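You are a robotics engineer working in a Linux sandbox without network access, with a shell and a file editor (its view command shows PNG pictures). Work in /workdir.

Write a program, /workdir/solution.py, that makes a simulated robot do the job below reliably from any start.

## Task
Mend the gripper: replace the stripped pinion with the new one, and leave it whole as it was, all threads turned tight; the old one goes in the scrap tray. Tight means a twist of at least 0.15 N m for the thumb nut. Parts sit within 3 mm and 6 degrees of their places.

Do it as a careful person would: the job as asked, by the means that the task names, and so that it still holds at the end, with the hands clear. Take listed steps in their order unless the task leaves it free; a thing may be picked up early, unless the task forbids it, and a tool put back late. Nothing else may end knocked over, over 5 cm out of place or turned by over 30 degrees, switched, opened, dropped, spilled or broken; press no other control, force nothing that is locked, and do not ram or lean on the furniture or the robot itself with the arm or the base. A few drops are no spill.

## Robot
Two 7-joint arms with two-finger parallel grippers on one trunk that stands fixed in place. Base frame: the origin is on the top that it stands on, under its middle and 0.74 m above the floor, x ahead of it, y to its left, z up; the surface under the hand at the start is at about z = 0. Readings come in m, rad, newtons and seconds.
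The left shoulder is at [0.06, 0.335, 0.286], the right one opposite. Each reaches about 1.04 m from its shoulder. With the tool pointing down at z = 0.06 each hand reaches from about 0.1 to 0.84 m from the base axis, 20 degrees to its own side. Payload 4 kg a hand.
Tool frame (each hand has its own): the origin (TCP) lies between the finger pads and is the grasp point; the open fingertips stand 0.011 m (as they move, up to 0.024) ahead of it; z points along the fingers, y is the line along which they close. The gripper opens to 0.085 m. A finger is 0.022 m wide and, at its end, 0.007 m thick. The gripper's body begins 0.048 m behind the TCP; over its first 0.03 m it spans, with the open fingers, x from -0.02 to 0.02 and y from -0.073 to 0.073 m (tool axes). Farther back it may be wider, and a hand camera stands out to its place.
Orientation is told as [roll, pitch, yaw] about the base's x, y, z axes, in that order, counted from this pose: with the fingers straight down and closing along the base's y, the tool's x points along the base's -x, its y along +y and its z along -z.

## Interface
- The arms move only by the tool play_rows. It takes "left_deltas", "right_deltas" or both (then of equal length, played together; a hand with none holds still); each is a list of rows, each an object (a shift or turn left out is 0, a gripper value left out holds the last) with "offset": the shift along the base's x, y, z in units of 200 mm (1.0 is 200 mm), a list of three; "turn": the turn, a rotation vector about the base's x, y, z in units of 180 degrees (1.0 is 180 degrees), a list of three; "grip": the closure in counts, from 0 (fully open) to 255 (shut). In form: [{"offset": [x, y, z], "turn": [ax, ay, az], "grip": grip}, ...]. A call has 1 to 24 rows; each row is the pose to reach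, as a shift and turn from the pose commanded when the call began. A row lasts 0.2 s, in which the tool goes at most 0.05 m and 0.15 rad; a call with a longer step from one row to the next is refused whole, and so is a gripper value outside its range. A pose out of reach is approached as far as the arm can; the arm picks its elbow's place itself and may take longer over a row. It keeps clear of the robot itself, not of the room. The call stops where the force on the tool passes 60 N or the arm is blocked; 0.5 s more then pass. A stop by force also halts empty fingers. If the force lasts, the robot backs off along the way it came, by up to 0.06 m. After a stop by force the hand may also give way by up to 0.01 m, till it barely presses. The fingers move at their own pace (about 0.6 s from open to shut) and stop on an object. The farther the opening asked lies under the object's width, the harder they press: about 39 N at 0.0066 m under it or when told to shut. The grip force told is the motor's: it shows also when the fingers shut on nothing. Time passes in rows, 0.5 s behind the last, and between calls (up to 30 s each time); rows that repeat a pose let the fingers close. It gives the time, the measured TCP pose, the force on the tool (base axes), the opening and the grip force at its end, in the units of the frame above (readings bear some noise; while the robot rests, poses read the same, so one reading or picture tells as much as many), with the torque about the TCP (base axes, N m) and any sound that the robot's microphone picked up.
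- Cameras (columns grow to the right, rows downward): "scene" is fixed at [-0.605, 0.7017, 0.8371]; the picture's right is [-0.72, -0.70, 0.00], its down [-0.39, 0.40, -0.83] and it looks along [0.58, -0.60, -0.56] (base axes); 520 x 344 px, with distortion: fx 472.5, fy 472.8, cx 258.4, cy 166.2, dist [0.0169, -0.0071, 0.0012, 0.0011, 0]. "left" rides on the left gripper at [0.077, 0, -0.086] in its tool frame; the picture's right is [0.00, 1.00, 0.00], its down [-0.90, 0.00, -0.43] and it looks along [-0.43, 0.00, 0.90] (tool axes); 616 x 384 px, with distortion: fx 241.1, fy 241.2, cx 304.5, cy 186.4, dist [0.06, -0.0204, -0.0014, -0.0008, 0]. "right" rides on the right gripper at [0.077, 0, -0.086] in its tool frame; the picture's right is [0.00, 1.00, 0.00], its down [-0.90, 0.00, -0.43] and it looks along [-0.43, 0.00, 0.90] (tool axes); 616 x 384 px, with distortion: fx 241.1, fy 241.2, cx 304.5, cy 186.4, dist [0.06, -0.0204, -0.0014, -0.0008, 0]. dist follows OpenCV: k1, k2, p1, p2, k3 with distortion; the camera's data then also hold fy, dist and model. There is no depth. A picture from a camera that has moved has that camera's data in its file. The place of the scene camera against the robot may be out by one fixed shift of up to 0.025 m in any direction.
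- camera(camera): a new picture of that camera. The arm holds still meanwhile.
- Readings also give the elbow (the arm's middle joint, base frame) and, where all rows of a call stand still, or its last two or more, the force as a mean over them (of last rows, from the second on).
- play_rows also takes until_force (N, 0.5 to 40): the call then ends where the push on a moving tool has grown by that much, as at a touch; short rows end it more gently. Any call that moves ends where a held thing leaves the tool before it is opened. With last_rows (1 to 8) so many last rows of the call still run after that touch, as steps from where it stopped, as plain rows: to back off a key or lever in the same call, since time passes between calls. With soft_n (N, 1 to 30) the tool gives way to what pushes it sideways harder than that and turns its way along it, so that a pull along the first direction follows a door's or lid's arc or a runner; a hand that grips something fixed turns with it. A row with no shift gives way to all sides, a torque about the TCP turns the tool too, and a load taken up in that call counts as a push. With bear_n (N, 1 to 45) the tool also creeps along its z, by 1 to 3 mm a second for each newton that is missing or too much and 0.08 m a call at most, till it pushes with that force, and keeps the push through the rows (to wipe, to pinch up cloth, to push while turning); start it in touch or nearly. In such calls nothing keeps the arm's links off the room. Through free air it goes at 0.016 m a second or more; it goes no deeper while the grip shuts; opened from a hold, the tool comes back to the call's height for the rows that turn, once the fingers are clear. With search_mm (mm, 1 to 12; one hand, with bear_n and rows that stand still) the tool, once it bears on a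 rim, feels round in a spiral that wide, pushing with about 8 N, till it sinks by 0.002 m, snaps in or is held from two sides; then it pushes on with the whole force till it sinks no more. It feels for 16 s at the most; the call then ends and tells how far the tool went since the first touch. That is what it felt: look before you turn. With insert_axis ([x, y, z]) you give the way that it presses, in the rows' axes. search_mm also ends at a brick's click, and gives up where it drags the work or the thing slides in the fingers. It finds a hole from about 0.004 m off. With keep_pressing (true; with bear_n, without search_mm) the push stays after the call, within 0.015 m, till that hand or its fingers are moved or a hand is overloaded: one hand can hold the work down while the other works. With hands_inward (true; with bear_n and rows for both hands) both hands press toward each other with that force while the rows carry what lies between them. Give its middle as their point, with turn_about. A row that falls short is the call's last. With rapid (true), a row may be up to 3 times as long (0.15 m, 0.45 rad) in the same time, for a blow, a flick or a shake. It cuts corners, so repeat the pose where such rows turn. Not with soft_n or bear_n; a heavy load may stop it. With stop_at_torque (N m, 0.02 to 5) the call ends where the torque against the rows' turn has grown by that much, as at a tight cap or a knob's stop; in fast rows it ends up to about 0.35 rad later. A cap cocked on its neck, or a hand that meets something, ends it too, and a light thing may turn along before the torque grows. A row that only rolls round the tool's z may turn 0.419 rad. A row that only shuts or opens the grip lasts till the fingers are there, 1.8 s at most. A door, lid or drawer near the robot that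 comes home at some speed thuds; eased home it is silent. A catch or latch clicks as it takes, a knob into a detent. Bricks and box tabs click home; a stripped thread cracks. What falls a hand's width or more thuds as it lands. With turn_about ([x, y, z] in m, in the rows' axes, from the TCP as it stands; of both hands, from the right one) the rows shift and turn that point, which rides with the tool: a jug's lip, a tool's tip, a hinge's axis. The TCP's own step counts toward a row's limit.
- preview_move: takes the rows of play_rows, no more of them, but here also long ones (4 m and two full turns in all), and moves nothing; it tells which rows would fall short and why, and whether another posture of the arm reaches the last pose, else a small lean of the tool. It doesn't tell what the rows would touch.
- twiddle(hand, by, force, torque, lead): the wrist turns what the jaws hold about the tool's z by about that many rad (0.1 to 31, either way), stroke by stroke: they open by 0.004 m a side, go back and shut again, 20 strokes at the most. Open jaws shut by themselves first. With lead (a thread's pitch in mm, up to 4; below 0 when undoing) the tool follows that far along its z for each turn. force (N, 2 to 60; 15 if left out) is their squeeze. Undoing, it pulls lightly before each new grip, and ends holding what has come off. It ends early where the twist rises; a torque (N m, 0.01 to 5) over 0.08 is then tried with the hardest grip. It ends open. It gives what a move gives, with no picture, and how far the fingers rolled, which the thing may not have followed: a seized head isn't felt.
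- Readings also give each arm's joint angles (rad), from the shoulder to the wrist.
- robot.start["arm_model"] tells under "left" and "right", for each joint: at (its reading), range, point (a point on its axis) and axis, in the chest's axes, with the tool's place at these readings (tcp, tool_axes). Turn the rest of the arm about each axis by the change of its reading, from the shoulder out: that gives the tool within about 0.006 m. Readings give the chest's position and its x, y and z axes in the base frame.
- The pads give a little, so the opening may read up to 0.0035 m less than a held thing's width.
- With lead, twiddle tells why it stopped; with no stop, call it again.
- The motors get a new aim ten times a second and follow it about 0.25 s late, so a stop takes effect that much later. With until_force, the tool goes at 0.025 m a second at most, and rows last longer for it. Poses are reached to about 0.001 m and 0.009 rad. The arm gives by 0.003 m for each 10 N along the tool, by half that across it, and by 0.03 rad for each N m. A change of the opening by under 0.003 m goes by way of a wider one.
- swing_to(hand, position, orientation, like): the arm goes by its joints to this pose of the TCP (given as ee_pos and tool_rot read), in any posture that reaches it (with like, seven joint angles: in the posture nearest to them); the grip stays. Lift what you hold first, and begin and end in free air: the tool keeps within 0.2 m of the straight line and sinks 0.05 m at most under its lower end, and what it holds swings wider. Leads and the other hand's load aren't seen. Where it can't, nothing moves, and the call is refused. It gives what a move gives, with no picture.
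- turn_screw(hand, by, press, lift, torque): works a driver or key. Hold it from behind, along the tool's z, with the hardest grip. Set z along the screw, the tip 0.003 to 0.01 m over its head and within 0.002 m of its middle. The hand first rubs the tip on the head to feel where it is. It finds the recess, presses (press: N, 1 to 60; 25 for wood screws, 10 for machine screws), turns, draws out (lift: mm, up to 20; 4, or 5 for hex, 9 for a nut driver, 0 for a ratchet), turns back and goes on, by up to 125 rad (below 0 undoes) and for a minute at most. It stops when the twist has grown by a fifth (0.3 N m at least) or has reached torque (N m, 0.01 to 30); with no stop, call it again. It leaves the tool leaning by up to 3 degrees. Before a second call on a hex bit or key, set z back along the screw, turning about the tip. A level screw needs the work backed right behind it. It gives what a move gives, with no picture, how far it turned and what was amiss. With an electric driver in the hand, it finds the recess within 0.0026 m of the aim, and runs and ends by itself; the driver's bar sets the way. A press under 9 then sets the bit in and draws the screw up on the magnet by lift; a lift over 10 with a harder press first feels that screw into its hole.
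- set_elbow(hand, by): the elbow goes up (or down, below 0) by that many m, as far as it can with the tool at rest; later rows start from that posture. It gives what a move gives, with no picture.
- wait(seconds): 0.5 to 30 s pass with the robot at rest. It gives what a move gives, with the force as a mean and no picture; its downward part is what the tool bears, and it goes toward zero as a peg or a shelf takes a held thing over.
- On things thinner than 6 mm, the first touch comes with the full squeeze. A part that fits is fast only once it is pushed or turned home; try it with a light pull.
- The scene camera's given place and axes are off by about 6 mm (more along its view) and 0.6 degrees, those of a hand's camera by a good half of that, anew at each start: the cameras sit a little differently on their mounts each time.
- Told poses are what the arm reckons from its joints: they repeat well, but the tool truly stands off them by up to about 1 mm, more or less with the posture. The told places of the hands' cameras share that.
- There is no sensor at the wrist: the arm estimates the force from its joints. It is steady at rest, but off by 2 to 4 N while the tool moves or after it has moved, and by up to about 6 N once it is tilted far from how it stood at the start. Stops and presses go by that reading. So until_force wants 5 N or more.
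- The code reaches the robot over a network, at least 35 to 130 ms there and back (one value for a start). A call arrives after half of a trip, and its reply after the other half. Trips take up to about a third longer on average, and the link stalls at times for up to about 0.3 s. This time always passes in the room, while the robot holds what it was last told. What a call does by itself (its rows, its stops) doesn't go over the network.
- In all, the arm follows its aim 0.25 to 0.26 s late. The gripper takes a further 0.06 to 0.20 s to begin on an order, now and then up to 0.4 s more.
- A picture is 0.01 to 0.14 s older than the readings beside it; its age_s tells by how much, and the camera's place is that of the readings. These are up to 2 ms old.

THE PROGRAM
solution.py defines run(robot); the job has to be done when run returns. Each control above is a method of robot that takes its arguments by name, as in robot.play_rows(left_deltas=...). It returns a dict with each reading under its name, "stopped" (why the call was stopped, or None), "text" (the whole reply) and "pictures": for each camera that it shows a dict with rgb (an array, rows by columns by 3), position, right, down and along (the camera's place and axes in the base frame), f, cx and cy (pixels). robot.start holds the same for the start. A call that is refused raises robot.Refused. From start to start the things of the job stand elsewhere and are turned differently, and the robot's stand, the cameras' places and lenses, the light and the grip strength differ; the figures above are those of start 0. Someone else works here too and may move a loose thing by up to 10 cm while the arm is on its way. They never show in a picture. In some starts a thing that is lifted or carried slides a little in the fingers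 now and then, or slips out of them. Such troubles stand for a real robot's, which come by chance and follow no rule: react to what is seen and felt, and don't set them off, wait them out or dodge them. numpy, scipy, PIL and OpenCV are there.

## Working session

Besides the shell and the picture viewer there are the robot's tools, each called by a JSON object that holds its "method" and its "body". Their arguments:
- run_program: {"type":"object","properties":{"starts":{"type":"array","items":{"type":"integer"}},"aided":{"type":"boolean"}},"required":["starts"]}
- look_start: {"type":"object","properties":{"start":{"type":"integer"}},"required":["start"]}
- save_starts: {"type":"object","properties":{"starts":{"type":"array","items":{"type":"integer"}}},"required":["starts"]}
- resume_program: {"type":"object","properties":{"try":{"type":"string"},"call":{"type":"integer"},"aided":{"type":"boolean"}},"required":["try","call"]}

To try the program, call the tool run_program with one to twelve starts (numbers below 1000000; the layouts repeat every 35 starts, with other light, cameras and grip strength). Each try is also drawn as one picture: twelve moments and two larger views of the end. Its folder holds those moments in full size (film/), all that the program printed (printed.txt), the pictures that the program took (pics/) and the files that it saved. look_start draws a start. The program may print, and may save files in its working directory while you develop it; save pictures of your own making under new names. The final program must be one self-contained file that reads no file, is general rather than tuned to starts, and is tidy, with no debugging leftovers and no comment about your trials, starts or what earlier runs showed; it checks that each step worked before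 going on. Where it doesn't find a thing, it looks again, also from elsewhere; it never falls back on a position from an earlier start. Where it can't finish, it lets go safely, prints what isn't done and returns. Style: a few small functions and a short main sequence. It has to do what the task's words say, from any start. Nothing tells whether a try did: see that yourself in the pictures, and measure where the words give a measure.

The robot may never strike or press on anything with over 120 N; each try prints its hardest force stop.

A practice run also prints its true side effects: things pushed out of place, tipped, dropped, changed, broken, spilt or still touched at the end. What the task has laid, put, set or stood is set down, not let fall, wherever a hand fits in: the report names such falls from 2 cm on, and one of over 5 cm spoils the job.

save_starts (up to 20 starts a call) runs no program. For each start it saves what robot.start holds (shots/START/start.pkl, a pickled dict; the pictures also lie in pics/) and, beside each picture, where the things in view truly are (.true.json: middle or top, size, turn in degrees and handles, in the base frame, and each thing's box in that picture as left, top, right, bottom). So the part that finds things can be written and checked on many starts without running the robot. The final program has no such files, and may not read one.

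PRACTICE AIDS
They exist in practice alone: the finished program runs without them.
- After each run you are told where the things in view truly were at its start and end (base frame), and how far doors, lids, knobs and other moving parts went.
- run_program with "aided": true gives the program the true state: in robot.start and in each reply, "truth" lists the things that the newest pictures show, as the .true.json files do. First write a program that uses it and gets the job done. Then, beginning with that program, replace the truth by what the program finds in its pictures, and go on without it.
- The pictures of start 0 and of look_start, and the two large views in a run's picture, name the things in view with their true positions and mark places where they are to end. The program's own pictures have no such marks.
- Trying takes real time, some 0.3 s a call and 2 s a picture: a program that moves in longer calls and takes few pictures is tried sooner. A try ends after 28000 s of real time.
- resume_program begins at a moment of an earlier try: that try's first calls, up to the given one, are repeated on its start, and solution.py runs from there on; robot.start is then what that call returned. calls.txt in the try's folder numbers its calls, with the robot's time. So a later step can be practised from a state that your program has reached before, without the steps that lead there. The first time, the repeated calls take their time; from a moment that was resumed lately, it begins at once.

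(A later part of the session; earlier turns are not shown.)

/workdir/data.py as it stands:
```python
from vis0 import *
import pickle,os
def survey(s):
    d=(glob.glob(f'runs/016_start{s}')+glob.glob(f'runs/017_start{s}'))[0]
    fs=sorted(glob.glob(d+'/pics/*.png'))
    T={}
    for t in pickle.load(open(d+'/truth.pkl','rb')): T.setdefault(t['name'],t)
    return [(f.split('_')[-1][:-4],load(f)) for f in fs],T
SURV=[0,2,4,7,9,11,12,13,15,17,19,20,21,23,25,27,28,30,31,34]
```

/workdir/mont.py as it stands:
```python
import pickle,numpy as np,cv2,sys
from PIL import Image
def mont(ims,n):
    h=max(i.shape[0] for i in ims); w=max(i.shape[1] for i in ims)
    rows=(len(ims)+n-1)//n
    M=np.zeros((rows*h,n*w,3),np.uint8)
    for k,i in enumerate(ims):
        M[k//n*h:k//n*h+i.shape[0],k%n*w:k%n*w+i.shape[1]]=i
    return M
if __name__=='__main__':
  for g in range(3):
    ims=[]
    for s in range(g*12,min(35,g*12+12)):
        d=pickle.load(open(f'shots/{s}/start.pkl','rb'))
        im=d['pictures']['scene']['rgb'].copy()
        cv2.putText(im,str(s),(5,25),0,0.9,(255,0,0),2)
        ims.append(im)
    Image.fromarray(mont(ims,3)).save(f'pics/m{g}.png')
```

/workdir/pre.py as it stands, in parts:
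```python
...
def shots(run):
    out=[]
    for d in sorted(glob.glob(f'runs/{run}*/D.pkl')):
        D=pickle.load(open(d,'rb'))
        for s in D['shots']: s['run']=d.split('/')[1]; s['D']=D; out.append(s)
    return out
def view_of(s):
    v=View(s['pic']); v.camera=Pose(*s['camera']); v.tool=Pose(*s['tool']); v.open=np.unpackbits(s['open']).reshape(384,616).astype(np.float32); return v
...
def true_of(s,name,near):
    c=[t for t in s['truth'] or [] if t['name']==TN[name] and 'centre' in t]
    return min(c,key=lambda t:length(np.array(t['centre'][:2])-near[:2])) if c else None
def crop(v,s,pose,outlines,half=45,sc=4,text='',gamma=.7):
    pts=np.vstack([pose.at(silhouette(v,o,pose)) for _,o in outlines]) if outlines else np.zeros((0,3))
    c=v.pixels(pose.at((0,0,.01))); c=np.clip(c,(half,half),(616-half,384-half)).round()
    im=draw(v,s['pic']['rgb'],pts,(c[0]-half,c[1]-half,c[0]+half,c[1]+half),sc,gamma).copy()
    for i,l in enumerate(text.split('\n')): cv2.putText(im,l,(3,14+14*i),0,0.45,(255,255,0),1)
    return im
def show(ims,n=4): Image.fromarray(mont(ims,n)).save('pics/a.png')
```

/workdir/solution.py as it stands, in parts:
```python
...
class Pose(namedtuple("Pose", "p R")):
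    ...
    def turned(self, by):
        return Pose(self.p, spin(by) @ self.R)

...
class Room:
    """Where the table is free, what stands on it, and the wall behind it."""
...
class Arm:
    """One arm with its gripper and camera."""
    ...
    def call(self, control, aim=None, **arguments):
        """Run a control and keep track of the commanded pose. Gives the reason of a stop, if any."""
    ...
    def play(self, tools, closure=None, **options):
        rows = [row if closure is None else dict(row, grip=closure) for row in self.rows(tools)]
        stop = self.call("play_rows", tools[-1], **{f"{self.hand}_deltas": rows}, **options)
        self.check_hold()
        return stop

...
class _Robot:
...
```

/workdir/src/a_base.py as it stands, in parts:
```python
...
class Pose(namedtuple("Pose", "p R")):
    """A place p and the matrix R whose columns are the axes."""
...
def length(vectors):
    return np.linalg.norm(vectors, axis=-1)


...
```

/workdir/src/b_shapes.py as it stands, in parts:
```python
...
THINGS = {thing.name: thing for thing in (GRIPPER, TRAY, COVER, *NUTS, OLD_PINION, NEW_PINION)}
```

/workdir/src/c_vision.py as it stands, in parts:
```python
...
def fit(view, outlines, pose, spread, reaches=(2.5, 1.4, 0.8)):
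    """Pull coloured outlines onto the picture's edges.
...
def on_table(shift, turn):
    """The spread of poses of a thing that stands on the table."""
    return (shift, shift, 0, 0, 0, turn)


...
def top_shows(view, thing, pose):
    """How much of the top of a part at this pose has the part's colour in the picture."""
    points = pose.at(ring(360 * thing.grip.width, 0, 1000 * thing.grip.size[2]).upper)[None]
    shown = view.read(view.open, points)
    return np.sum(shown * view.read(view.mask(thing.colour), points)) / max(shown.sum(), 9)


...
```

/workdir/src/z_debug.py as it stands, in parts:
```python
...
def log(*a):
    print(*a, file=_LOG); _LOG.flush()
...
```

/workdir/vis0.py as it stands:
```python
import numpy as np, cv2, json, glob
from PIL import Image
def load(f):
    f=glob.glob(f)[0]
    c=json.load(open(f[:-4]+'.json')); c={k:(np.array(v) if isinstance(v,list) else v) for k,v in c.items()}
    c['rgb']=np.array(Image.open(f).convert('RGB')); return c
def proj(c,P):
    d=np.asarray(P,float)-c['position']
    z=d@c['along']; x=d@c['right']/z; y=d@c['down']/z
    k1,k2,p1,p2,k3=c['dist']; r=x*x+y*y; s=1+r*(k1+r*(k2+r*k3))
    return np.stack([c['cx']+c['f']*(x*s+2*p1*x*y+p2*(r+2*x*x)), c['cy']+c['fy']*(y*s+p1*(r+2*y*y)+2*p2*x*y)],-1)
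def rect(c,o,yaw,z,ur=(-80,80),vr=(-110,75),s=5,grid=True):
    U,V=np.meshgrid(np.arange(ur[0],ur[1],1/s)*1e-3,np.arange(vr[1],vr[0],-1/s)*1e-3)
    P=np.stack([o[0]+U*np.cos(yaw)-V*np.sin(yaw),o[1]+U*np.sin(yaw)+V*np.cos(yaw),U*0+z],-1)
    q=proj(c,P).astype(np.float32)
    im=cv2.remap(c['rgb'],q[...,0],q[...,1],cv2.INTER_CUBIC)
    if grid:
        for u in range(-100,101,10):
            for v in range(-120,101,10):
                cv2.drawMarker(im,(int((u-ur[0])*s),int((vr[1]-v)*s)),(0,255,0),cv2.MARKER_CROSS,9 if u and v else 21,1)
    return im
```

{"method": "run_program", "body": {"starts": [3,1,2,4,7,9,12,13,17,20,23,30], "aided": true}}

```text
start 3: the program ran to its end; ended at 638 s after 253 calls; force stops 0; side effects: gr nut0 is still touched; picture: runs/021_start3/film.png
truly, at the start (base frame, m): gripper body middle [0.37, 0.338, 0.025], turned -116.0 degrees; short rack finger middle [0.306, 0.347, 0.025], turned -116.0 degrees; long rack finger middle [0.341, 0.374, 0.025], turned -116.0 degrees; new pinion middle [0.196, 0.199, 0.012], turned 78.0 degrees; window cover middle [0.364, 0.341, 0.036], turned -116.0 degrees; thumb nut middle [0.375, 0.365, 0.047], turned -116.0 degrees; thumb nut middle [0.352, 0.317, 0.047], turned -116.0 degrees; stripped pinion middle [0.364, 0.341, 0.032], turned -116.0 degrees; scrap tray top [0.445, 0.562, 0.004], turned -128.0 degrees; leaflet middle [0.529, 0.172, 0.133], turned -139.0 degrees; scrap tray middle [0.445, 0.562, 0.015], turned -128.0 degrees
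truly, at the end (base frame, m): gripper body middle [0.369, 0.336, 0.025], turned -115.0 degrees; short rack finger middle [0.305, 0.345, 0.025], turned -116.0 degrees; long rack finger middle [0.34, 0.371, 0.025], turned -116.0 degrees; window cover middle [0.362, 0.338, 0.036], turned -115.0 degrees; thumb nut middle [0.374, 0.362, 0.067], turned 7.0 degrees; thumb nut middle [0.478, 0.365, 0.007], turned -128.0 degrees; stripped pinion middle [0.446, 0.562, 0.016], turned -151.0 degrees; scrap tray top [0.445, 0.562, 0.004], turned -128.0 degrees; scrap tray middle [0.445, 0.562, 0.015], turned -128.0 degrees; leaflet middle [0.529, 0.172, 0.133], turned -139.0 degrees; hex key set middle [0.186, -0.314, 0.014], turned 70.0 degrees
not done: screw on the first thumb nut - the gripper is not where it was
t 638.1 cpu 24

start 1: the program ran to its end; ended at 595 s after 232 calls; force stops 0; side effects: none; picture: runs/021_start1/film.png
truly, at the start (base frame, m): gripper body middle [0.146, -0.136, 0.025], turned -125.0 degrees; short rack finger middle [0.085, -0.117, 0.025], turned -125.0 degrees; long rack finger middle [0.123, -0.096, 0.025], turned -125.0 degrees; new pinion middle [0.234, -0.378, 0.012], turned -138.0 degrees; window cover middle [0.141, -0.133, 0.036], turned -125.0 degrees; thumb nut middle [0.156, -0.11, 0.047], turned -125.0 degrees; thumb nut middle [0.125, -0.155, 0.047], turned -125.0 degrees; stripped pinion middle [0.141, -0.133, 0.032], turned -125.0 degrees; scrap tray top [0.153, 0.062, 0.004], turned -78.0 degrees; leaflet middle [0.436, -0.194, 0.133], turned -77.0 degrees; scrap tray middle [0.153, 0.062, 0.015], turned -78.0 degrees; hex key set middle [0.504, -0.64, 0.014], turned 115.0 degrees
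truly, at the end (base frame, m): gripper body middle [0.145, -0.138, 0.025], turned -124.0 degrees; short rack finger middle [0.083, -0.121, 0.025], turned -124.0 degrees; long rack finger middle [0.121, -0.1, 0.025], turned -124.0 degrees; new pinion middle [0.139, -0.135, 0.032], turned 176.0 degrees; window cover middle [0.14, -0.135, 0.036], turned -123.0 degrees; thumb nut middle [0.251, -0.18, 0.007], turned -85.0 degrees; thumb nut middle [0.204, -0.246, 0.007], turned -118.0 degrees; stripped pinion middle [0.155, 0.061, 0.016], turned -17.0 degrees; scrap tray top [0.153, 0.062, 0.004], turned -78.0 degrees; leaflet middle [0.436, -0.194, 0.133], turned -77.0 degrees; scrap tray middle [0.153, 0.062, 0.015], turned -78.0 degrees
not done: screw on the first thumb nut - the left arm cannot reach [ 0.49 -0.62  0.37]
t 594.4 cpu 22

start 2: the program ran to its end; ended at 570 s after 228 calls; force stops 0; side effects: none; picture: runs/021_start2/film.png
truly, at the start (base frame, m): gripper body middle [0.279, 0.457, 0.025], turned -179.0 degrees; short rack finger middle [0.259, 0.518, 0.025], turned -179.0 degrees; long rack finger middle [0.298, 0.499, 0.025], turned -179.0 degrees; new pinion middle [0.267, 0.247, 0.012], turned -9.0 degrees; window cover middle [0.279, 0.464, 0.036], turned -179.0 degrees; thumb nut middle [0.306, 0.464, 0.047], turned -179.0 degrees; thumb nut middle [0.252, 0.463, 0.047], turned -179.0 degrees; stripped pinion middle [0.279, 0.464, 0.032], turned -179.0 degrees; scrap tray top [0.601, 0.442, 0.004], turned -103.0 degrees; leaflet middle [0.459, 0.094, 0.133], turned -144.0 degrees; scrap tray middle [0.601, 0.442, 0.015], turned -103.0 degrees
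truly, at the end (base frame, m): gripper body middle [0.28, 0.46, 0.025], turned -170.0 degrees; short rack finger middle [0.25, 0.516, 0.025], turned -170.0 degrees; long rack finger middle [0.291, 0.504, 0.025], turned -170.0 degrees; new pinion middle [0.278, 0.466, 0.032], turned 100.0 degrees; window cover middle [0.278, 0.466, 0.036], turned -169.0 degrees; thumb nut middle [0.412, 0.476, 0.007], turned 136.0 degrees; thumb nut middle [0.364, 0.572, 0.007], turned 167.0 degrees; stripped pinion middle [0.603, 0.442, 0.016], turned -135.0 degrees; scrap tray top [0.601, 0.442, 0.004], turned -103.0 degrees; hex key set middle [0.186, -0.314, 0.014], turned 70.0 degrees
not done: screw on the first thumb nut - the left arm was stopped: left hand out of reach, approached as far as the arm can
t 569.6 cpu 22

start 4: the program ran to its end; ended at 500 s after 129 calls; force stops 0; side effects: none; picture: runs/021_start4/film.png
truly, at the start (base frame, m): gripper body middle [0.169, -0.055, 0.025], turned -16.0 degrees; short rack finger middle [0.171, -0.119, 0.025], turned -16.0 degrees; long rack finger middle [0.139, -0.09, 0.025], turned -16.0 degrees; new pinion middle [0.064, -0.229, 0.012], turned 130.0 degrees; window cover middle [0.167, -0.061, 0.036], turned -16.0 degrees; thumb nut middle [0.141, -0.054, 0.047], turned -16.0 degrees; thumb nut middle [0.193, -0.069, 0.047], turned -16.0 degrees; stripped pinion middle [0.167, -0.061, 0.032], turned -16.0 degrees; scrap tray top [0.286, 0.169, 0.004], turned -100.0 degrees; leaflet middle [0.398, -0.213, 0.133], turned -88.0 degrees; scrap tray middle [0.286, 0.169, 0.015], turned -100.0 degrees; hex key set middle [0.504, -0.64, 0.014], turned 115.0 degrees; calculator middle [0.484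, 0.45, 0.01], turned -98.0 degrees
truly, at the end (base frame, m): gripper body middle [0.169, -0.054, 0.025], turned -16.0 degrees; short rack finger middle [0.171, -0.117, 0.025], turned -16.0 degrees; long rack finger middle [0.139, -0.089, 0.025], turned -16.0 degrees; new pinion middle [0.064, -0.229, 0.012], turned 130.0 degrees; window cover middle [0.052, -0.111, 0.005], turned -94.0 degrees; thumb nut middle [0.22, -0.18, 0.007], turned 17.0 degrees; thumb nut middle [0.156, -0.212, 0.007], turned -31.0 degrees; stripped pinion middle [0.167, -0.06, 0.032], turned -16.0 degrees; scrap tray top [0.286, 0.169, 0.004], turned -100.0 degrees; leaflet middle [0.398, -0.213, 0.133], turned -88.0 degrees; scrap tray middle [0.286, 0.169, 0.015], turned -100.0 degrees
not done: take off the cover - the cover slipped out of the fingers
t 499.5 cpu 15

start 7: the program ran to its end; ended at 1023 s after 327 calls; force stops 0; side effects: none; picture: runs/021_start7/film.png
truly, at the start (base frame, m): gripper body middle [0.163, 0.151, 0.025], turned 76.0 degrees; short rack finger middle [0.227, 0.155, 0.025], turned 76.0 degrees; long rack finger middle [0.198, 0.122, 0.025], turned 76.0 degrees; window cover middle [0.169, 0.149, 0.036], turned 76.0 degrees; thumb nut middle [0.163, 0.123, 0.047], turned 76.0 degrees; thumb nut middle [0.176, 0.176, 0.047], turned 76.0 degrees; stripped pinion middle [0.169, 0.149, 0.032], turned 76.0 degrees; scrap tray top [0.243, -0.083, 0.004], turned 61.0 degrees; scrap tray middle [0.243, -0.083, 0.015], turned 61.0 degrees
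truly, at the end (base frame, m): gripper body middle [0.146, 0.1, 0.025], turned -148.0 degrees; short rack finger middle [0.098, 0.142, 0.025], turned -148.0 degrees; long rack finger middle [0.14, 0.145, 0.025], turned -148.0 degrees; new pinion middle [0.143, 0.106, 0.032], turned -89.0 degrees; window cover middle [0.142, 0.106, 0.035], turned -148.0 degrees; thumb nut middle [0.166, 0.12, 0.047], turned -131.0 degrees; thumb nut middle [0.236, 0.269, 0.007], turned 64.0 degrees; stripped pinion middle [0.244, -0.082, 0.016], turned 60.0 degrees; scrap tray top [0.243, -0.083, 0.004], turned 61.0 degrees; scrap tray middle [0.243, -0.083, 0.015], turned 61.0 degrees; leaflet middle [-0.146, 0.273, 0.133], turned 91.0 degrees
not done: screw on the second thumb nut - the second thumb nut could not be made out
t 1023.1 cpu 30

start 9: the program ran to its end; ended at 534 s after 155 calls; force stops 0; side effects: none; picture: runs/021_start9/film.png
truly, at the start (base frame, m): gripper body middle [0.208, -0.223, 0.025], turned -112.0 degrees; short rack finger middle [0.145, -0.218, 0.025], turned -112.0 degrees; long rack finger middle [0.177, -0.189, 0.025], turned -112.0 degrees; new pinion middle [-0.05, -0.495, 0.012], turned 118.0 degrees; window cover middle [0.202, -0.221, 0.036], turned -112.0 degrees; thumb nut middle [0.213, -0.196, 0.047], turned -112.0 degrees; thumb nut middle [0.192, -0.246, 0.047], turned -112.0 degrees; stripped pinion middle [0.202, -0.221, 0.032], turned -112.0 degrees; scrap tray top [0.17, 0.008, 0.004], turned -93.0 degrees; leaflet middle [0.44, -0.414, 0.133], turned -93.0 degrees; scrap tray middle [0.17, 0.008, 0.015], turned -93.0 degrees
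truly, at the end (base frame, m): gripper body middle [0.208, -0.222, 0.025], turned -112.0 degrees; short rack finger middle [0.144, -0.218, 0.025], turned -112.0 degrees; long rack finger middle [0.177, -0.189, 0.025], turned -112.0 degrees; new pinion middle [-0.05, -0.495, 0.012], turned 118.0 degrees; window cover middle [0.028, -0.164, 0.005], turned -143.0 degrees; thumb nut middle [0.267, -0.099, 0.007], turned -135.0 degrees; thumb nut middle [0.267, -0.325, 0.007], turned -162.0 degrees; stripped pinion middle [0.172, 0.007, 0.016], turned -60.0 degrees; scrap tray top [0.17, 0.008, 0.004], turned -93.0 degrees; calculator middle [0.484, 0.25, 0.01], turned -98.0 degrees; scrap tray middle [0.17, 0.008, 0.015], turned -93.0 degrees; stapler middle [0.403, 0.66, 0.016], turned -110.0 degrees; stapler arm middle [0.403, 0.659, 0.041], turned to -0.0 degrees (shut 0.0, open 9.0)
truly, parts that move: stapler arm turns from 0 (shut) to 9 (open) degrees: -0 at the start, -0 to -0 on the way, -0 at the end
or self.robot.camera(camera=self.hand)["pictures"][self.hand])
                           ~~~~~~~~~~~~~~~~~^^^^^^^^^^^^^^^^^^
  File "solution.py", line 1238, in g
    log(f"  #{_STATE['n']} pic {k['camera']}", *[_fmt(t) for t in r.get('truth', []) if t['name'] not in ('leaflet', 'calculator', 'hex key set', 'safety goggles') and 'centre' in t])
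                                                 ~~~~^^^
  File "solution.py", line 1225, in _fmt
    return f"{t['name'][:8]}{c} y{t['yaw']:.0f}" + (f" T{t['tilt']}" if t.get('tilt') else '')
                                  ~^^^^^^^
KeyError: 'yaw'

t 533.6 cpu 14

start 12: the program ran to its end; ended at 555 s after 173 calls; force stops 0; side effects: none; picture: runs/021_start12/film.png
truly, at the start (base frame, m): gripper body middle [0.189, -0.079, 0.025], turned 147.0 degrees; short rack finger middle [0.205, -0.017, 0.025], turned 147.0 degrees; long rack finger middle [0.227, -0.054, 0.025], turned 147.0 degrees; new pinion middle [-0.094, 0.016, 0.012], turned -53.0 degrees; window cover middle [0.192, -0.073, 0.036], turned 147.0 degrees; thumb nut middle [0.215, -0.088, 0.047], turned 147.0 degrees; thumb nut middle [0.169, -0.059, 0.047], turned 147.0 degrees; scrap tray top [0.177, -0.387, 0.004], turned 87.0 degrees; scrap tray middle [0.177, -0.387, 0.015], turned 87.0 degrees
truly, at the end (base frame, m): gripper body middle [0.189, -0.079, 0.025], turned 148.0 degrees; short rack finger middle [0.205, -0.017, 0.025], turned 148.0 degrees; long rack finger middle [0.227, -0.054, 0.025], turned 148.0 degrees; new pinion middle [-0.094, 0.016, 0.012], turned -53.0 degrees; window cover middle [0.093, -0.179, 0.005], turned 28.0 degrees; thumb nut middle [0.267, -0.178, 0.007], turned 146.0 degrees; thumb nut middle [0.189, -0.197, 0.007], turned 102.0 degrees; stripped pinion middle [0.176, -0.389, 0.016], turned 30.0 degrees; scrap tray top [0.177, -0.388, 0.004], turned 87.0 degrees
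not done: fit the new pinion - swing_to was refused: it found no way there; nothing moved
t 554.4 cpu 21

start 13: the program ran to its end; ended at 687 s after 241 calls; force stops 0; side effects: none; picture: runs/021_start13/film.png
truly, at the start (base frame, m): gripper body middle [0.097, -0.161, 0.025], turned -161.0 degrees; short rack finger middle [0.059, -0.11, 0.025], turned -161.0 degrees; long rack finger middle [0.102, -0.116, 0.025], turned -161.0 degrees; new pinion middle [-0.057, -0.246, 0.012], turned -53.0 degrees; window cover middle [0.095, -0.155, 0.036], turned -161.0 degrees; thumb nut middle [0.121, -0.146, 0.047], turned -161.0 degrees; thumb nut middle [0.07, -0.164, 0.047], turned -161.0 degrees; stripped pinion middle [0.095, -0.155, 0.032], turned -161.0 degrees; scrap tray top [0.091, 0.149, 0.004], turned -69.0 degrees; leaflet middle [0.379, -0.075, 0.133], turned -83.0 degrees; hex key set middle [0.454, -0.69, 0.014], turned 115.0 degrees
truly, at the end (base frame, m): gripper body middle [0.097, -0.163, 0.025], turned -159.0 degrees; short rack finger middle [0.057, -0.112, 0.025], turned -160.0 degrees; long rack finger middle [0.1, -0.117, 0.025], turned -160.0 degrees; new pinion middle [0.094, -0.156, 0.032], turned -130.0 degrees; window cover middle [0.094, -0.156, 0.036], turned -159.0 degrees; thumb nut middle [0.204, -0.228, 0.007], turned -107.0 degrees; thumb nut middle [-0.052, -0.163, 0.007], turned -82.0 degrees; stripped pinion middle [0.091, 0.149, 0.016], turned 60.0 degrees; scrap tray top [0.091, 0.149, 0.004], turned -69.0 degrees; leaflet middle [0.379, -0.075, 0.133], turned -83.0 degrees
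not done: screw on the first thumb nut - the left arm cannot reach [ 0.44 -0.66  0.37]
t 687.1 cpu 24

start 17: the program ran to its end; ended at 634 s after 172 calls; force stops 0; side effects: none; picture: runs/021_start17/film.png
truly, at the start (base frame, m): gripper body middle [0.226, 0.167, 0.025], turned 86.0 degrees; short rack finger middle [0.288, 0.182, 0.025], turned 86.0 degrees; long rack finger middle [0.266, 0.145, 0.025], turned 86.0 degrees; new pinion middle [0.046, 0.246, 0.012], turned 136.0 degrees; window cover middle [0.233, 0.166, 0.036], turned 86.0 degrees; thumb nut middle [0.231, 0.139, 0.047], turned 86.0 degrees; thumb nut middle [0.234, 0.193, 0.047], turned 86.0 degrees; stripped pinion middle [0.233, 0.166, 0.032], turned 86.0 degrees; scrap tray top [0.136, -0.158, 0.004], turned 110.0 degrees; scrap tray middle [0.136, -0.158, 0.015], turned 110.0 degrees
truly, at the end (base frame, m): gripper body middle [0.226, 0.167, 0.025], turned 87.0 degrees; short rack finger middle [0.288, 0.183, 0.025], turned 87.0 degrees; long rack finger middle [0.267, 0.145, 0.025], turned 87.0 degrees; new pinion middle [0.046, 0.246, 0.012], turned 136.0 degrees; window cover middle [0.076, 0.141, 0.005], turned 147.0 degrees; thumb nut middle [0.221, 0.046, 0.007], turned 85.0 degrees; thumb nut middle [0.269, 0.3, 0.007], turned 87.0 degrees; stripped pinion middle [0.137, -0.16, 0.016], turned 90.0 degrees; scrap tray top [0.136, -0.158, 0.004], turned 110.0 degrees
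not done: fit the new pinion - swing_to was refused: it found no way there; nothing moved
t 634.3 cpu 18

start 20: the program ran to its end; ended at 589 s after 176 calls; force stops 0; side effects: gr worn is still touched; picture: runs/021_start20/film.png
truly, at the start (base frame, m): gripper body middle [0.133, -0.156, 0.025], turned -54.0 degrees; short rack finger middle [0.095, -0.207, 0.025], turned -54.0 degrees; long rack finger middle [0.088, -0.164, 0.025], turned -54.0 degrees; new pinion middle [-0.022, -0.137, 0.012], turned 78.0 degrees; window cover middle [0.128, -0.16, 0.036], turned -54.0 degrees; thumb nut middle [0.112, -0.138, 0.047], turned -54.0 degrees; thumb nut middle [0.144, -0.181, 0.047], turned -54.0 degrees; scrap tray top [0.018, 0.148, 0.004], turned -103.0 degrees; leaflet middle [0.341, -0.185, 0.133], turned -88.0 degrees; hex key set middle [0.454, -0.69, 0.014], turned 115.0 degrees
truly, at the end (base frame, m): gripper body middle [0.134, -0.154, 0.025], turned -54.0 degrees; short rack finger middle [0.096, -0.206, 0.025], turned -54.0 degrees; long rack finger middle [0.089, -0.163, 0.025], turned -54.0 degrees; new pinion middle [-0.022, -0.137, 0.012], turned 78.0 degrees; window cover middle [-0.053, -0.243, 0.005], turned -174.0 degrees; thumb nut middle [0.172, -0.052, 0.007], turned -79.0 degrees; thumb nut middle [0.189, -0.276, 0.007], turned 101.0 degrees; stripped pinion middle [-0.09, -0.16, 0.344], turned -85.0 degrees; scrap tray top [0.018, 0.148, 0.004], turned -103.0 degrees
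not done: put the old pinion in the scrap tray - swing_to was refused: it found no way there; nothing moved
t 589.4 cpu 19

start 23: the program ran to its end; ended at 503 s after 132 calls; force stops 0; side effects: none; picture: runs/021_start23/film.png
truly, at the start (base frame, m): gripper body middle [0.242, -0.175, 0.025], turned 89.0 degrees; short rack finger middle [0.303, -0.157, 0.025], turned 89.0 degrees; long rack finger middle [0.283, -0.196, 0.025], turned 89.0 degrees; new pinion middle [0.171, -0.317, 0.012], turned 51.0 degrees; window cover middle [0.249, -0.175, 0.036], turned 89.0 degrees; thumb nut middle [0.248, -0.202, 0.047], turned 89.0 degrees; thumb nut middle [0.249, -0.148, 0.047], turned 89.0 degrees; stripped pinion middle [0.249, -0.175, 0.032], turned 89.0 degrees; scrap tray top [0.323, -0.42, 0.004], turned 112.0 degrees; scrap tray middle [0.323, -0.42, 0.015], turned 112.0 degrees
truly, at the end (base frame, m): gripper body middle [0.24, -0.179, 0.025], turned 98.0 degrees; short rack finger middle [0.298, -0.151, 0.025], turned 97.0 degrees; long rack finger middle [0.284, -0.191, 0.025], turned 98.0 degrees; new pinion middle [0.171, -0.317, 0.012], turned 51.0 degrees; window cover middle [0.312, -0.094, 0.005], turned 94.0 degrees; thumb nut middle [0.253, -0.31, 0.007], turned -121.0 degrees; thumb nut middle [0.253, -0.056, 0.007], turned 66.0 degrees; stripped pinion middle [0.247, -0.178, 0.032], turned 97.0 degrees; scrap tray top [0.323, -0.42, 0.004], turned 112.0 degrees; scrap tray middle [0.323, -0.42, 0.015], turned 112.0 degrees
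not done: take off the cover - the cover slipped out of the fingers
t 502.8 cpu 12

start 30: the program ran to its end; ended at 638 s after 121 calls; force stops 0; side effects: gr nut1 is still touched; picture: runs/021_start30/film.png
truly, at the start (base frame, m): gripper body middle [0.046, 0.155, 0.025], turned 107.0 degrees; short rack finger middle [0.099, 0.191, 0.025], turned 107.0 degrees; long rack finger middle [0.091, 0.148, 0.025], turned 107.0 degrees; window cover middle [0.052, 0.157, 0.036], turned 107.0 degrees; thumb nut middle [0.06, 0.131, 0.047], turned 107.0 degrees; thumb nut middle [0.044, 0.183, 0.047], turned 107.0 degrees; stripped pinion middle [0.052, 0.157, 0.032], turned 107.0 degrees; scrap tray top [0.018, -0.143, 0.004], turned 111.0 degrees
truly, at the end (base frame, m): gripper body middle [0.044, 0.154, 0.025], turned 109.0 degrees; short rack finger middle [0.096, 0.192, 0.025], turned 109.0 degrees; long rack finger middle [0.09, 0.149, 0.025], turned 109.0 degrees; new pinion middle [-0.091, 0.082, 0.012], turned -5.0 degrees; window cover middle [0.051, 0.156, 0.036], turned 109.0 degrees; thumb nut middle [-0.068, 0.204, 0.007], turned 83.0 degrees; thumb nut middle [0.122, 0.102, 0.349], turned 175.0 degrees; stripped pinion middle [0.051, 0.156, 0.032], turned 109.0 degrees; scrap tray top [0.018, -0.143, 0.004], turned 111.0 degrees; scrap tray middle [0.018, -0.143, 0.015], turned 111.0 degrees
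not done: take off the second thumb nut - swing_to was refused: it found no way there; nothing moved
t 638.1 cpu 13
```

```bash
cd /workdir && cat > lg.sh <<'EOF'
#!/bin/bash
# lg.sh run start from-pattern nlines width
f=$(ls -d runs/$1*_start$2)/log.txt
sed -n "/$3/,\$p" $f | grep -v ' pic ' | sed -E "s/'stopped': //; s/stopped in row [0-9]+ \((left|right) hand\): the force on the tool changed.*/FORCE/; s/ \(1 is at the shoulder\)//g; s/; another posture of the arm reaches the last pose/ AP/; s/play_ //; s/, /,/g; s/0\././g" | awk '/preview short/{n++; if(n>1) next} !/preview short/{n=0} {print}' | { if [ "${4:0:1}" = "-" ]; then tail -n ${4:1}; else head -n ${4:-30}; fi; } | cut -c1-${5:-200}
EOF
chmod +x lg.sh; ./lg.sh 021 7 'screw on the first' 200 | sed -n '1,18p;38,70p'
```

```text
==== screw on the first thumb nut t=691.0 cpu=22 fitter=right
  #218 t691.9 r  p[.1606,.1173,.1158] r[-.004,.0,-1.791] w.0524 F[.9,.1,.3] Mz-.06 q7 -.098 
     spot gripper [.1678 .1497 .    ] -> [.1671 .1496 .    ] 77.0
  #220 t693.3 r  p[.1605,.1177,.1154] r[-.004,-.004,-1.791] w.0424 F[1.0,-.2,.3] Mz-.01 q7 -.098 
  #222 t694.8 r  p[.2679,.0436,.1081] r[-.005,-.002,-1.808] w.0424 F[-.9,.5,.1] Mz.0 q7 .164 
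     spot first thumb nut [.268 .044 .   ] -> [.2678 .044  .    ] -133.7
  #224 t696.0 r  p[.2678,.0445,.0724] r[.001,-.003,-1.808] w.0424 F[-.9,-.2,1.6] Mz-.04 q7 .14 
     spot first thumb nut [.2678 .044  .    ] -> [.268 .044 .   ] -133.7
  #226 t697.1 r  p[.2681,.0443,.0582] r[.003,-.003,-1.808] w.0424 F[.1,-.6,2.8] Mz.08 q7 .133 
  #227 t699.1 r {'until_force': 6} p[.2675,.0444,.0281] r[.003,-.003,-1.808] w.0424 F[-.9,.3,2.0] Mz.09 q7 .119 
  #228 t70.8 r  p[.2675,.0444,.028] r[.003,-.003,-1.808] w.0235 F[-.7,.4,1.8] Mz.0 q7 .119 
  #229 t702.3 r  p[.2677,.0441,.0887] r[.003,-.003,-1.808] w.0235 F[-.4,.0,-.1] Mz-.05 q7 .141 
  #232 t706.1 r  p[.1605,.1235,.0883] r[.0,.003,-.072] w.0235 F[-.3,-.6,.4] Mz-.13 q7 1.26 
     spot gripper [.1671 .1496 .    ] -> [.1676 .1491 .    ] 77.0
  #234 t708.1 r {'until_force': 5} p[.1605,.1229,.0735] r[.0,.003,-.075] w.0232 F[-.3,.7,2.9] Mz.08 q7 1.243 {"FORCE
  #235 t717.1 twidd r {'by': 3.0,'force': 18,'lead': np.float64(1.0)} p[.161,.1229,.0729] r[.0,.002,-3.073] w.0351 F[-1.0,1.4,1.9] Mz-.06 q7 -1.175 {'fingers rolled': 3.002,'strokes': 2}
  #236 t72.8 r  p[.1608,.1223,.0728] r[-.002,-.007,-.075] w.0351 F[.3,.3,.2] Mz-.04 q7 .846 
  #237 t722.3 r  p[.1618,.1227,.0731] r[-.002,-.005,-.075] w.0351 F[-.3,-.4,.6] Mz-.15 q7 .85 
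  #257 t813.1 r  p[.161,.1232,.0698] r[.003,.003,-.068] w.0351 F[.7,-.4,1.0] Mz.08 q7 .864 
  #258 t813.9 r  p[.1607,.1232,.0696] r[.002,.002,-.073] w.0351 F[1.0,.1,1.2] Mz.01 q7 .86 
  #259 t823.0 twidd r {'by': 3.0,'force': 18,'lead': np.float64(1.0)} p[.1611,.1234,.0692] r[.004,.0,-3.07] w.0351 F[-.4,-.1,1.3] Mz-.01 q7 -1.391 {'fingers rolled': 3.002,'strokes': 2}
  #260 t826.0 r  p[.1614,.1236,.0695] r[.003,.002,-.064] w.0351 F[-1.1,.3,.4] Mz.0 q7 .88 
  #261 t826.8 r  p[.1612,.1233,.0694] r[-.005,-.004,-.068] w.0351 F[-.9,.6,.0] Mz-.06 q7 .878 
  #262 t836.0 twidd r {'by': 3.0,'force': 18,'lead': np.float64(1.0)} p[.1607,.1235,.0687] r[.002,-.004,-3.072] w.0356 F[.2,.9,1.3] Mz-.1 q7 -1.374 {'fingers rolled': 3.002,'strokes': 2}
  #263 t839.0 r  p[.1609,.1235,.0687] r[.003,.004,-.068] w.0356 F[.2,.9,1.5] Mz-.05 q7 .866 
  #264 t839.8 r  p[.1608,.1236,.0687] r[.002,.002,-.072] w.0356 F[-.1,.6,1.4] Mz-.04 q7 .864 
  #265 t849.0 twidd r {'by': 3.0,'force': 18,'lead': np.float64(1.0)} p[.1611,.1232,.0681] r[.0,-.002,-3.074] w.0356 F[.0,.5,.7] Mz-.1 q7 -1.388 {'fingers rolled': 3.002,'strokes': 2}
  #266 t851.9 r  p[.1614,.1231,.0681] r[-.002,.0,-.064] w.0356 F[.1,.3,1.3] Mz-.06 q7 .883 
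  #267 t852.7 r  p[.1611,.1229,.0679] r[-.004,-.002,-.07] w.0356 F[.0,.7,1.5] Mz-.07 q7 .876 
  #268 t862.0 twidd r {'by': 3.0,'force': 18,'lead': np.float64(1.0)} p[.1603,.1228,.0678] r[.0,.002,-3.066] w.0351 F[.2,.2,.3] Mz-.07 q7 -1.386 {'fingers rolled': 3.002,'strokes': 2}
  #269 t865.0 r  p[.1611,.1228,.0682] r[.002,.004,-.067] w.0351 F[.5,-.2,.5] Mz.02 q7 .869 
  #270 t865.7 r  p[.1618,.1237,.068] r[.002,.004,-.072] w.0351 F[-.2,-.3,.7] Mz-.09 q7 .867 
  #271 t898.0 twidd r {'by': 3.0,'force': 18,'lead': np.float64(1.0)} p[.1603,.1235,.0684] r[.0,-.003,-1.004] w.0365 F[.0,-.4,.7] Mz-.03 q7 .223 {'fingers rolled': 3.002,'strokes': 5}
  #272 t901.3 r  p[.1607,.1231,.0681] r[.004,-.005,1.997] w.0365 F[-.6,.3,1.0] Mz.08 q7 2.73 
  #273 t905.2 r  p[.1609,.1235,.0679] r[.0,.005,-.07] w.0365 F[-.6,-.5,.7] Mz-.09 q7 .716 
  #274 t935.6 twidd r {'by': 3.0,'force': 18,'lead': np.float64(1.0)} p[.1623,.1224,.0677] r[.0,-.009,-2.689] w.0365 F[-1.3,-.2,.9] Mz-.05 q7 -1.194 {'fingers rolled': 3.002,'strokes': 5}
  #275 t938.7 r  p[.1631,.1219,.0675] r[.005,-.004,.313] w.0365 F[.1,.5,1.7] Mz-.03 q7 1.115 
  #276 t939.9 r  p[.1613,.1234,.0686] r[.0,.002,-.074] w.0365 F[-.5,.0,.0] Mz-.11 q7 .756 
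  #277 t966.4 twidd r {'by': 3.0,'force': 18,'lead': np.float64(1.0)} p[.1612,.122,.0685] r[.0,.005,-.452] w.0351 F[.0,.1,1.5] Mz-.04 q7 .426 {'it turns too hard,or the strokes slip,at about .36 N m',
  #278 t967.4 r  p[.161,.1219,.099] r[.0,.005,-.452] w.0351 F[.1,-.1,-.6] Mz-.14 q7 .459 
  #280 t97.3 r  p[.16,.1178,.1147] r[-.002,.002,-1.801] w.0351 F[-.2,-.4,.5] Mz.15 q7 -.731 
     spot gripper [.1671 .1496 .    ] -> [.1437 .1058 .    ] -148.2
  #283 t976.4 r  p[.172,.1231,.1148] r[.003,.004,.553] w.0351 F[-.3,-1.2,.1] Mz-.04 q7 1.424 
     spot gripper [.1437 .1058 .    ] -> [.1432 .1053 .    ] -148.1
  #285 t977.5 r  p[.172,.1231,.115] r[.003,.002,.552] w.0351 F[.3,-1.5,.0] Mz-.02 q7 1.421 
  #287 t979.2 r  p[.1659,.1196,.0986] r[-.003,-.001,-.073] w.0351 F[.2,1.0,2.9] Mz.06 q7 .805 
  #288 t981.2 r {'until_force': 6} p[.1663,.1197,.0681] r[-.004,-.002,-.07] w.0351 F[-.1,-.4,3.1] Mz.09 q7 .777 
  #289 t982.2 r  p[.1663,.1199,.068] r[.0,-.002,-.07] w.0235 F[.5,.1,3.4] Mz.06 q7 .777 
  #290 t983.8 r {'bear_n': 15} p[.1663,.1199,.068] r[-.002,-.003,-.068] w.0235 F[-.5,-3.8,14.9] Mz-.01 q7 .777 
  #291 t988.8 r {'bear_n': 15,'stop_at_torque': .35} p[.1681,.1188,.0663] r[-.007,-.005,-.496] w.0232 F[-1.3,1.1,1.5] Mz-.24 q7 .394 {'stopped in row 12 (right hand): the torque grew by the amount ask
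  #292 t99.0 r  p[.1681,.1188,.0666] r[-.007,-.005,-.496] w.0365 F[-.8,.5,2.7] Mz-.08 q7 .396 
```

```bash
cd /workdir && for s in 12 17 20 30; do echo "--- $s"; ./lg.sh 021 $s '====' -14 230; done; grep -A1 -E '^  #(281|284|293|294|295) ' runs/021_start7/log.txt | grep pic | sed -E 's/short ra.*window c/ c/; s/stripped.*//'
```

```text
--- 12
  #160 t528.1 l  p[.1794,-.3878,.0986] r[.002,.253,.531] w.018 F[2.7,-1.4,.1] Mz.01 q7 1.031 
  #161 t529.0 l  p[.1781,-.3868,.0687] r[.002,.251,.52] w.018 F[2.6,-2.2,-1.7] Mz.03 q7 1.026 
  #162 t531.0 l {'until_force': 6} p[.1785,-.388,.041] r[.002,.251,.52] w.018 F[2.8,-.4,4.7] Mz.06 q7 1.023 
  #163 t532.9 l  p[.1785,-.3879,.0411] r[.002,.251,.518] w.0297 F[2.0,-1.3,-.8] Mz.04 q7 1.023 
  #164 t534.2 l  p[.1906,-.3802,.0956] r[.002,.253,.518] w.0297 F[2.9,-1.5,.0] Mz.02 q7 1.042 
==== fit the new pinion t=534.2 cpu=18 fitter=left
  #166 t538.1 l  p[.1659,-.0559,.1152] r[.002,-.002,2.587] w.0297 F[2.7,-1.3,-.1] Mz.09 q7 -1.388 
     spot gripper [ .1931 -.0743  .    ] -> [ .1933 -.0741  .    ] 147.7
  #168 t542.9 l  p[.1655,-.0565,.3704] r[.004,-.002,2.581] w.0297 F[1.1,-1.7,-.6] Mz.04 q7 -1.1 
  #169 t55.6 swing l  p[.0517,.6144,.4201] r[.002,.002,-1.538] w.0297 F[1.9,-.3,-1.4] Mz.07 q7 -.007 
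  #170 t551.7 r  p[.0518,-.6147,.4195] r[.002,-.001,1.543] w.0405 F[-1.5,1.5,-.4] Mz-.04 q7 .0 
  REFUSED swing_to it found no way there; nothing moved
  #171 t554.4 wait r {'seconds': 2} p[.0518,-.6147,.4195] r[.002,-.001,1.543] w.0405 F[-1.6,1.4,-.7] Mz.02 q7 .0 
end 554.4 cpu 21.175524143
--- 17
  #158 t612.6 l  p[.284,.0444,.0962] r[.0,.0,2.044] w.0181 F[.2,1.3,-1.1] Mz.0 q7 .175 
  #160 t615.0 l  p[.1351,-.1571,.1192] r[.002,.0,2.095] w.0181 F[1.7,2.9,-.1] Mz.03 q7 -.379 
     spot scrap tray [ .1358 -.1578  .    ] -> [ .1374 -.1598  .    ] 11.1
  #163 t616.0 l  p[.1382,-.16,.0953] r[.004,.0,2.095] w.0181 F[-.9,2.7,.7] Mz.03 q7 -.374 
  #164 t616.9 l  p[.1374,-.1598,.0673] r[-.002,.002,2.094] w.0181 F[-.2,2.4,-1.2] Mz.1 q7 -.382 
  #165 t619.2 l {'until_force': 6} p[.1375,-.1603,.0397] r[.0,.002,2.094] w.0181 F[.2,1.0,-.5] Mz.08 q7 -.384 {"FORCE
  #166 t62.1 l  p[.1374,-.1603,.0396] r[.0,.002,2.094] w.0309 F[.1,1.0,-.7] Mz.1 q7 -.384 
  #167 t621.3 l  p[.1373,-.1592,.1003] r[.0,.004,2.094] w.0309 F[.0,1.3,.0] Mz.0 q7 -.384 
==== fit the new pinion t=621.3 cpu=18 fitter=right
  #168 t623.3 l  p[.1374,-.1589,.3701] r[.0,.004,2.096] w.0309 F[-.7,2.3,-1.0] Mz-.07 q7 -.384 
  #169 t631.6 swing l  p[.0513,.6149,.42] r[.001,.003,-1.546] w.0309 F[.5,1.6,-.5] Mz.05 q7 .002 
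  REFUSED swing_to it found no way there; nothing moved
  #170 t634.3 wait r {'seconds': 2} p[.1612,-.5962,.4199] r[.0,-.003,1.946] w.0309 F[-.1,1.3,1.1] Mz-.08 q7 .002 
end 634.3 cpu 18.089973626
--- 20
  #157 t575.4 swing r  p[-.1042,-.1548,.3704] r[-.003,.0,-.428] w.0405 F[.4,1.3,-.1] Mz-.12 q7 .552 
  #159 t577.6 r  p[-.104,-.1555,.1151] r[-.004,-.248,-.429] w.0405 F[-1.4,.9,-.8] Mz-.02 q7 -.077 
     spot old pinion [-.084 -.164  .   ] -> [-.0846 -.1621  .    ] -84.5
  #161 t578.7 r  p[-.0966,-.1567,.0809] r[-.004,-.248,-.429] w.0405 F[-.1,1.1,-.8] Mz-.02 q7 -.148 
     spot old pinion [-.0846 -.1621  .    ] -> [-.0847 -.1625  .    ] -84.5
  #163 t579.8 r  p[-.0939,-.1585,.0665] r[.003,-.251,-.422] w.0405 F[-1.9,1.5,-.7] Mz-.03 q7 -.195 
  #164 t581.6 r {'until_force': 6} p[-.0871,-.1618,.0378] r[.002,-.252,-.431] w.0405 F[-.6,1.6,-.4] Mz-.08 q7 -.272 
  #165 t582.7 r  p[-.0871,-.1618,.0379] r[.004,-.252,-.431] w.0181 F[-.9,1.2,-.6] Mz-.14 q7 -.274 
  #166 t583.9 r  p[-.0869,-.1613,.0976] r[.004,-.252,-.431] w.0181 F[-.5,.9,-1.4] Mz-.22 q7 -.119 
  preview short ["row 3 (row 3: the arm would meet the robot's body; short by .177 m and .855 rad AP)"]
  #173 t586.8 r  p[-.0866,-.1616,.3698] r[.0,.0,-.429] w.0181 F[-1.5,1.3,-.9] Mz-.12 q7 .627 
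  REFUSED swing_to it found no way there; nothing moved
  #174 t589.4 wait r {'seconds': 2} p[-.0866,-.1615,.3697] r[.0,-.002,-.429] w.0181 F[-1.9,.9,-.2] Mz-.03 q7 .627 
end 589.4 cpu 19.331939377
--- 30
  #103 t592.0 twidd r {'by': -3.0,'force': 18,'lead': np.float64(-1.0)} p[.0393,.1818,.0734] r[-.009,.003,-.066] w.0365 F[-1.5,1.9,-.2] Mz-.22 q7 1.379 {'fingers rolled': -3.002,'strokes': 3}
  #104 t594.0 r  p[.0394,.1816,.0734] r[-.009,.01,-1.524] w.0365 F[.2,.1,.9] Mz-.13 q7 .354 {'right hand out of reach,approached as far as the arm can': 'row 5 (row 5: the arm would meet the other arm; short by .0 m and .419 rad)'
  #105 t595.5 r  p[.044,.1831,.0736] r[.0,-.004,-.972] w.0365 F[-.9,-.2,.5] Mz-.19 q7 .778 
  #106 t617.7 twidd r {'by': -3.0,'force': 18,'lead': np.float64(-1.0)} p[.0412,.1816,.0741] r[-.016,-.007,-.063] w.0355 F[.3,.8,.4] Mz-.01 q7 1.353 {'fingers rolled': -3.002,'strokes': 3}
  #107 t619.5 r  p[.0414,.1815,.0743] r[-.012,-.004,-1.468] w.0355 F[-.5,2.2,.1] Mz-.11 q7 .417 {'right hand out of reach,approached as far as the arm can': 'row 4 (row 4: the arm would meet the other arm; short by .0 m and .105 r
  #108 t62.8 r  p[.0437,.1834,.0736] r[-.003,-.003,-.969] w.0355 F[-1.0,.9,.6] Mz-.15 q7 .801 
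  #109 t63.2 twidd r {'by': -3.0,'force': 18,'lead': np.float64(-1.0)} p[.0427,.1812,.0793] r[-.002,.005,1.995] w.024 F[-2.4,.1,-.9] Mz-.12 q7 3.009 {'it has come off its thread and is still held','fingers rolled': -2.967,'strokes
  #110 t631.0 r  p[.0427,.1812,.0794] r[-.002,.005,1.995] w.024 F[-2.4,.2,-1.0] Mz-.12 q7 3.009 
  #111 t631.9 r  p[.0425,.1815,.0883] r[-.002,.003,1.995] w.024 F[-1.6,1.3,-1.3] Mz-.26 q7 2.972 
  preview short ['row 2,3 (row 2: joint 7 at its end; short by .015 m and 2.094 rad AP)']
  #118 t635.5 r  p[.1227,.1006,.3705] r[-.003,.003,1.995] w.024 F[-.4,1.8,-.5] Mz-.05 q7 3.058 
  REFUSED swing_to it found no way there; nothing moved
  #119 t638.1 wait r {'seconds': 2} p[.1225,.101,.3701] r[-.002,.003,1.995] w.024 F[-.3,1.0,.1] Mz.02 q7 3.058 
end 638.1 cpu 13.13102194
  #281 pic right gripper [0.146, 0.1, 0.025] y-148  c[0.142, 0.106, 0.035] y-148 thumb nu[0.166, 0.12, 0.047] y-131 thumb nu[0.236, 0.269, 0.007] y64 
  #284 pic right gripper [0.146, 0.1, 0.025] y-148  c[0.142, 0.106, 0.035] y-148 thumb nu[0.166, 0.12, 0.047] y-131 thumb nu[0.236, 0.269, 0.007] y64 
  #296 pic right gripper [0.146, 0.1, 0.025] y-148  c[0.142, 0.106, 0.035] y-148 thumb nu[0.166, 0.12, 0.047] y-131 thumb nu[0.236, 0.269, 0.007] y64 
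```

```bash
cd /workdir && cat > t.py <<'EOF'
from pre import *
ims=[]
for s in shots('021'):
    if 'spot' in s:
        name,g,p=s['spot']; th=THINGS[name]; g=Pose(*g)
        if not(p is None or (name=='gripper' and s['held'] and length(p[0]-g.p)>.0008)): continue
        t=true_of(s,name,g.p)
        if t is None or length(np.array(t['centre'][:2])-g.p[:2])>.02: continue
        v=view_of(s)
        turn=min(th.period/2,0.1 if th.period>1 else 1)
        P,q=fit(v,th.fine,g,on_table(.005,turn))
        print(s['run'],s['n'],name,(P.p-g.p)*1000,round(q,2),th.grip and round(top_shows(v,th,P),2))
        big=name in('gripper','cover','scrap tray')
        ims.append(crop(v,s,P,th.fine,half=180 if big else 45,sc=1 if big else 4,text=f"{s['run']} {s['n']} {q:.2f}"))
show(ims[:16],4)
EOF
python3 t.py
```

```text
021_start1 221 first thumb nut [-0.94  0.84  0.  ] 0.4 1.0
021_start13 231 first thumb nut [ 1.01 -1.19  0.  ] 0.52 1.0
021_start2 219 first thumb nut [0.3  0.54 0.  ] 0.5 1.0
021_start3 225 first thumb nut [0.14 0.37 0.  ] 0.52 1.0
021_start3 251 gripper [-0.9  -3.12  0.  ] 0.91 None
021_start7 302 second thumb nut [-0.11 -0.18  0.  ] 0.5 1.0
021_start7 313 second thumb nut [-0.14 -0.06  0.  ] 0.48 1.0
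021_start7 324 second thumb nut [ 0.02 -0.18  0.  ] 0.48 1.0
```

View /workdir/pics/a.png

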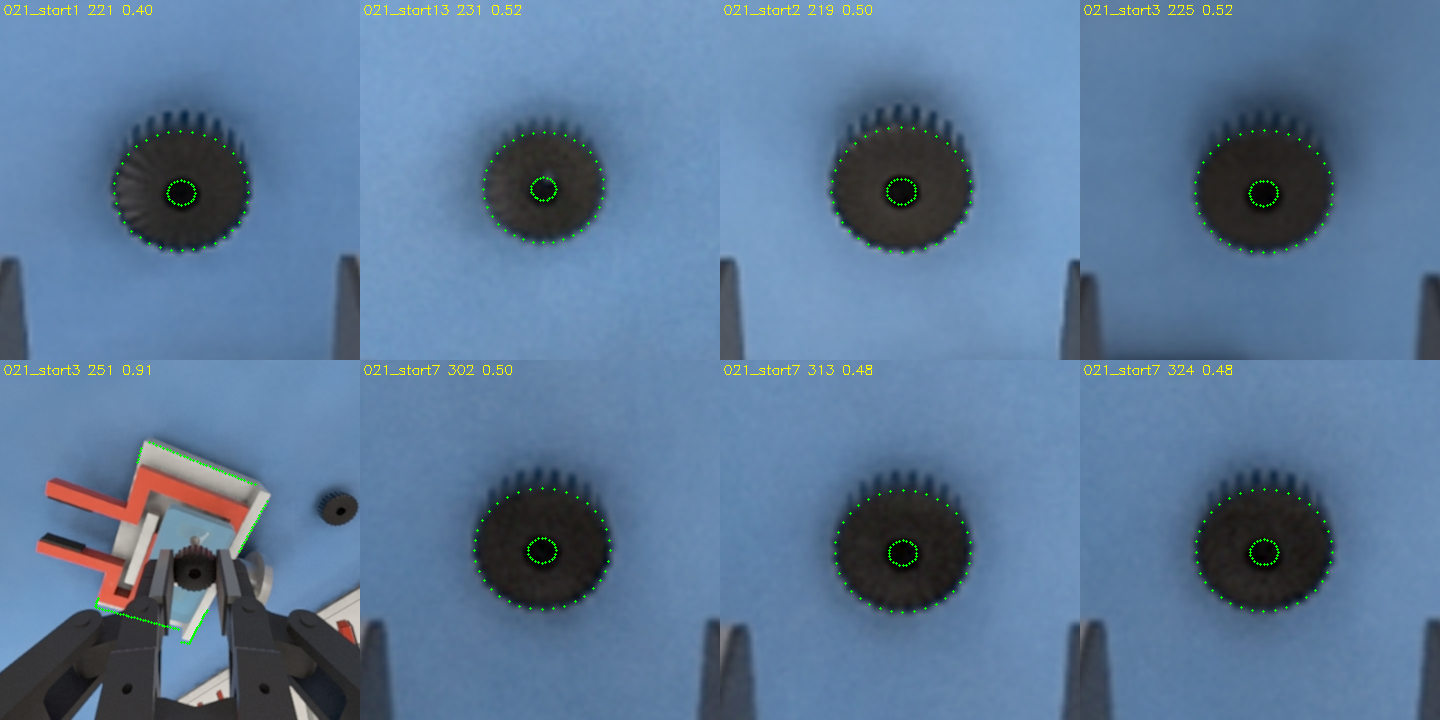

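```bash
cd /workdir && cat > x1.py <<'EOF'

def run(robot):
    robot = _Robot(robot)
    arm = Arm(robot, 'right', Room())
    robot.camera(camera='right')
    stop = arm.call('twiddle', hand='right', by=3.0, force=8, lead=1, torque=0.05)
    robot.camera(camera='right')
    arm.play([arm.pose], closure=255)
    robot.camera(camera='right')
    arm.play([arm.pose] * 5, bear_n=20, keep_pressing=True)
    for i in range(14):
        arm.play([arm.pose.turned(-0.03 * k * Z) for k in (1, 2, 2, 2, 2)], bear_n=20, keep_pressing=True)
        robot.camera(camera='right')
EOF
cat src/[a-z]_*.py x1.py > solution.py
```

```text
(no output)
```

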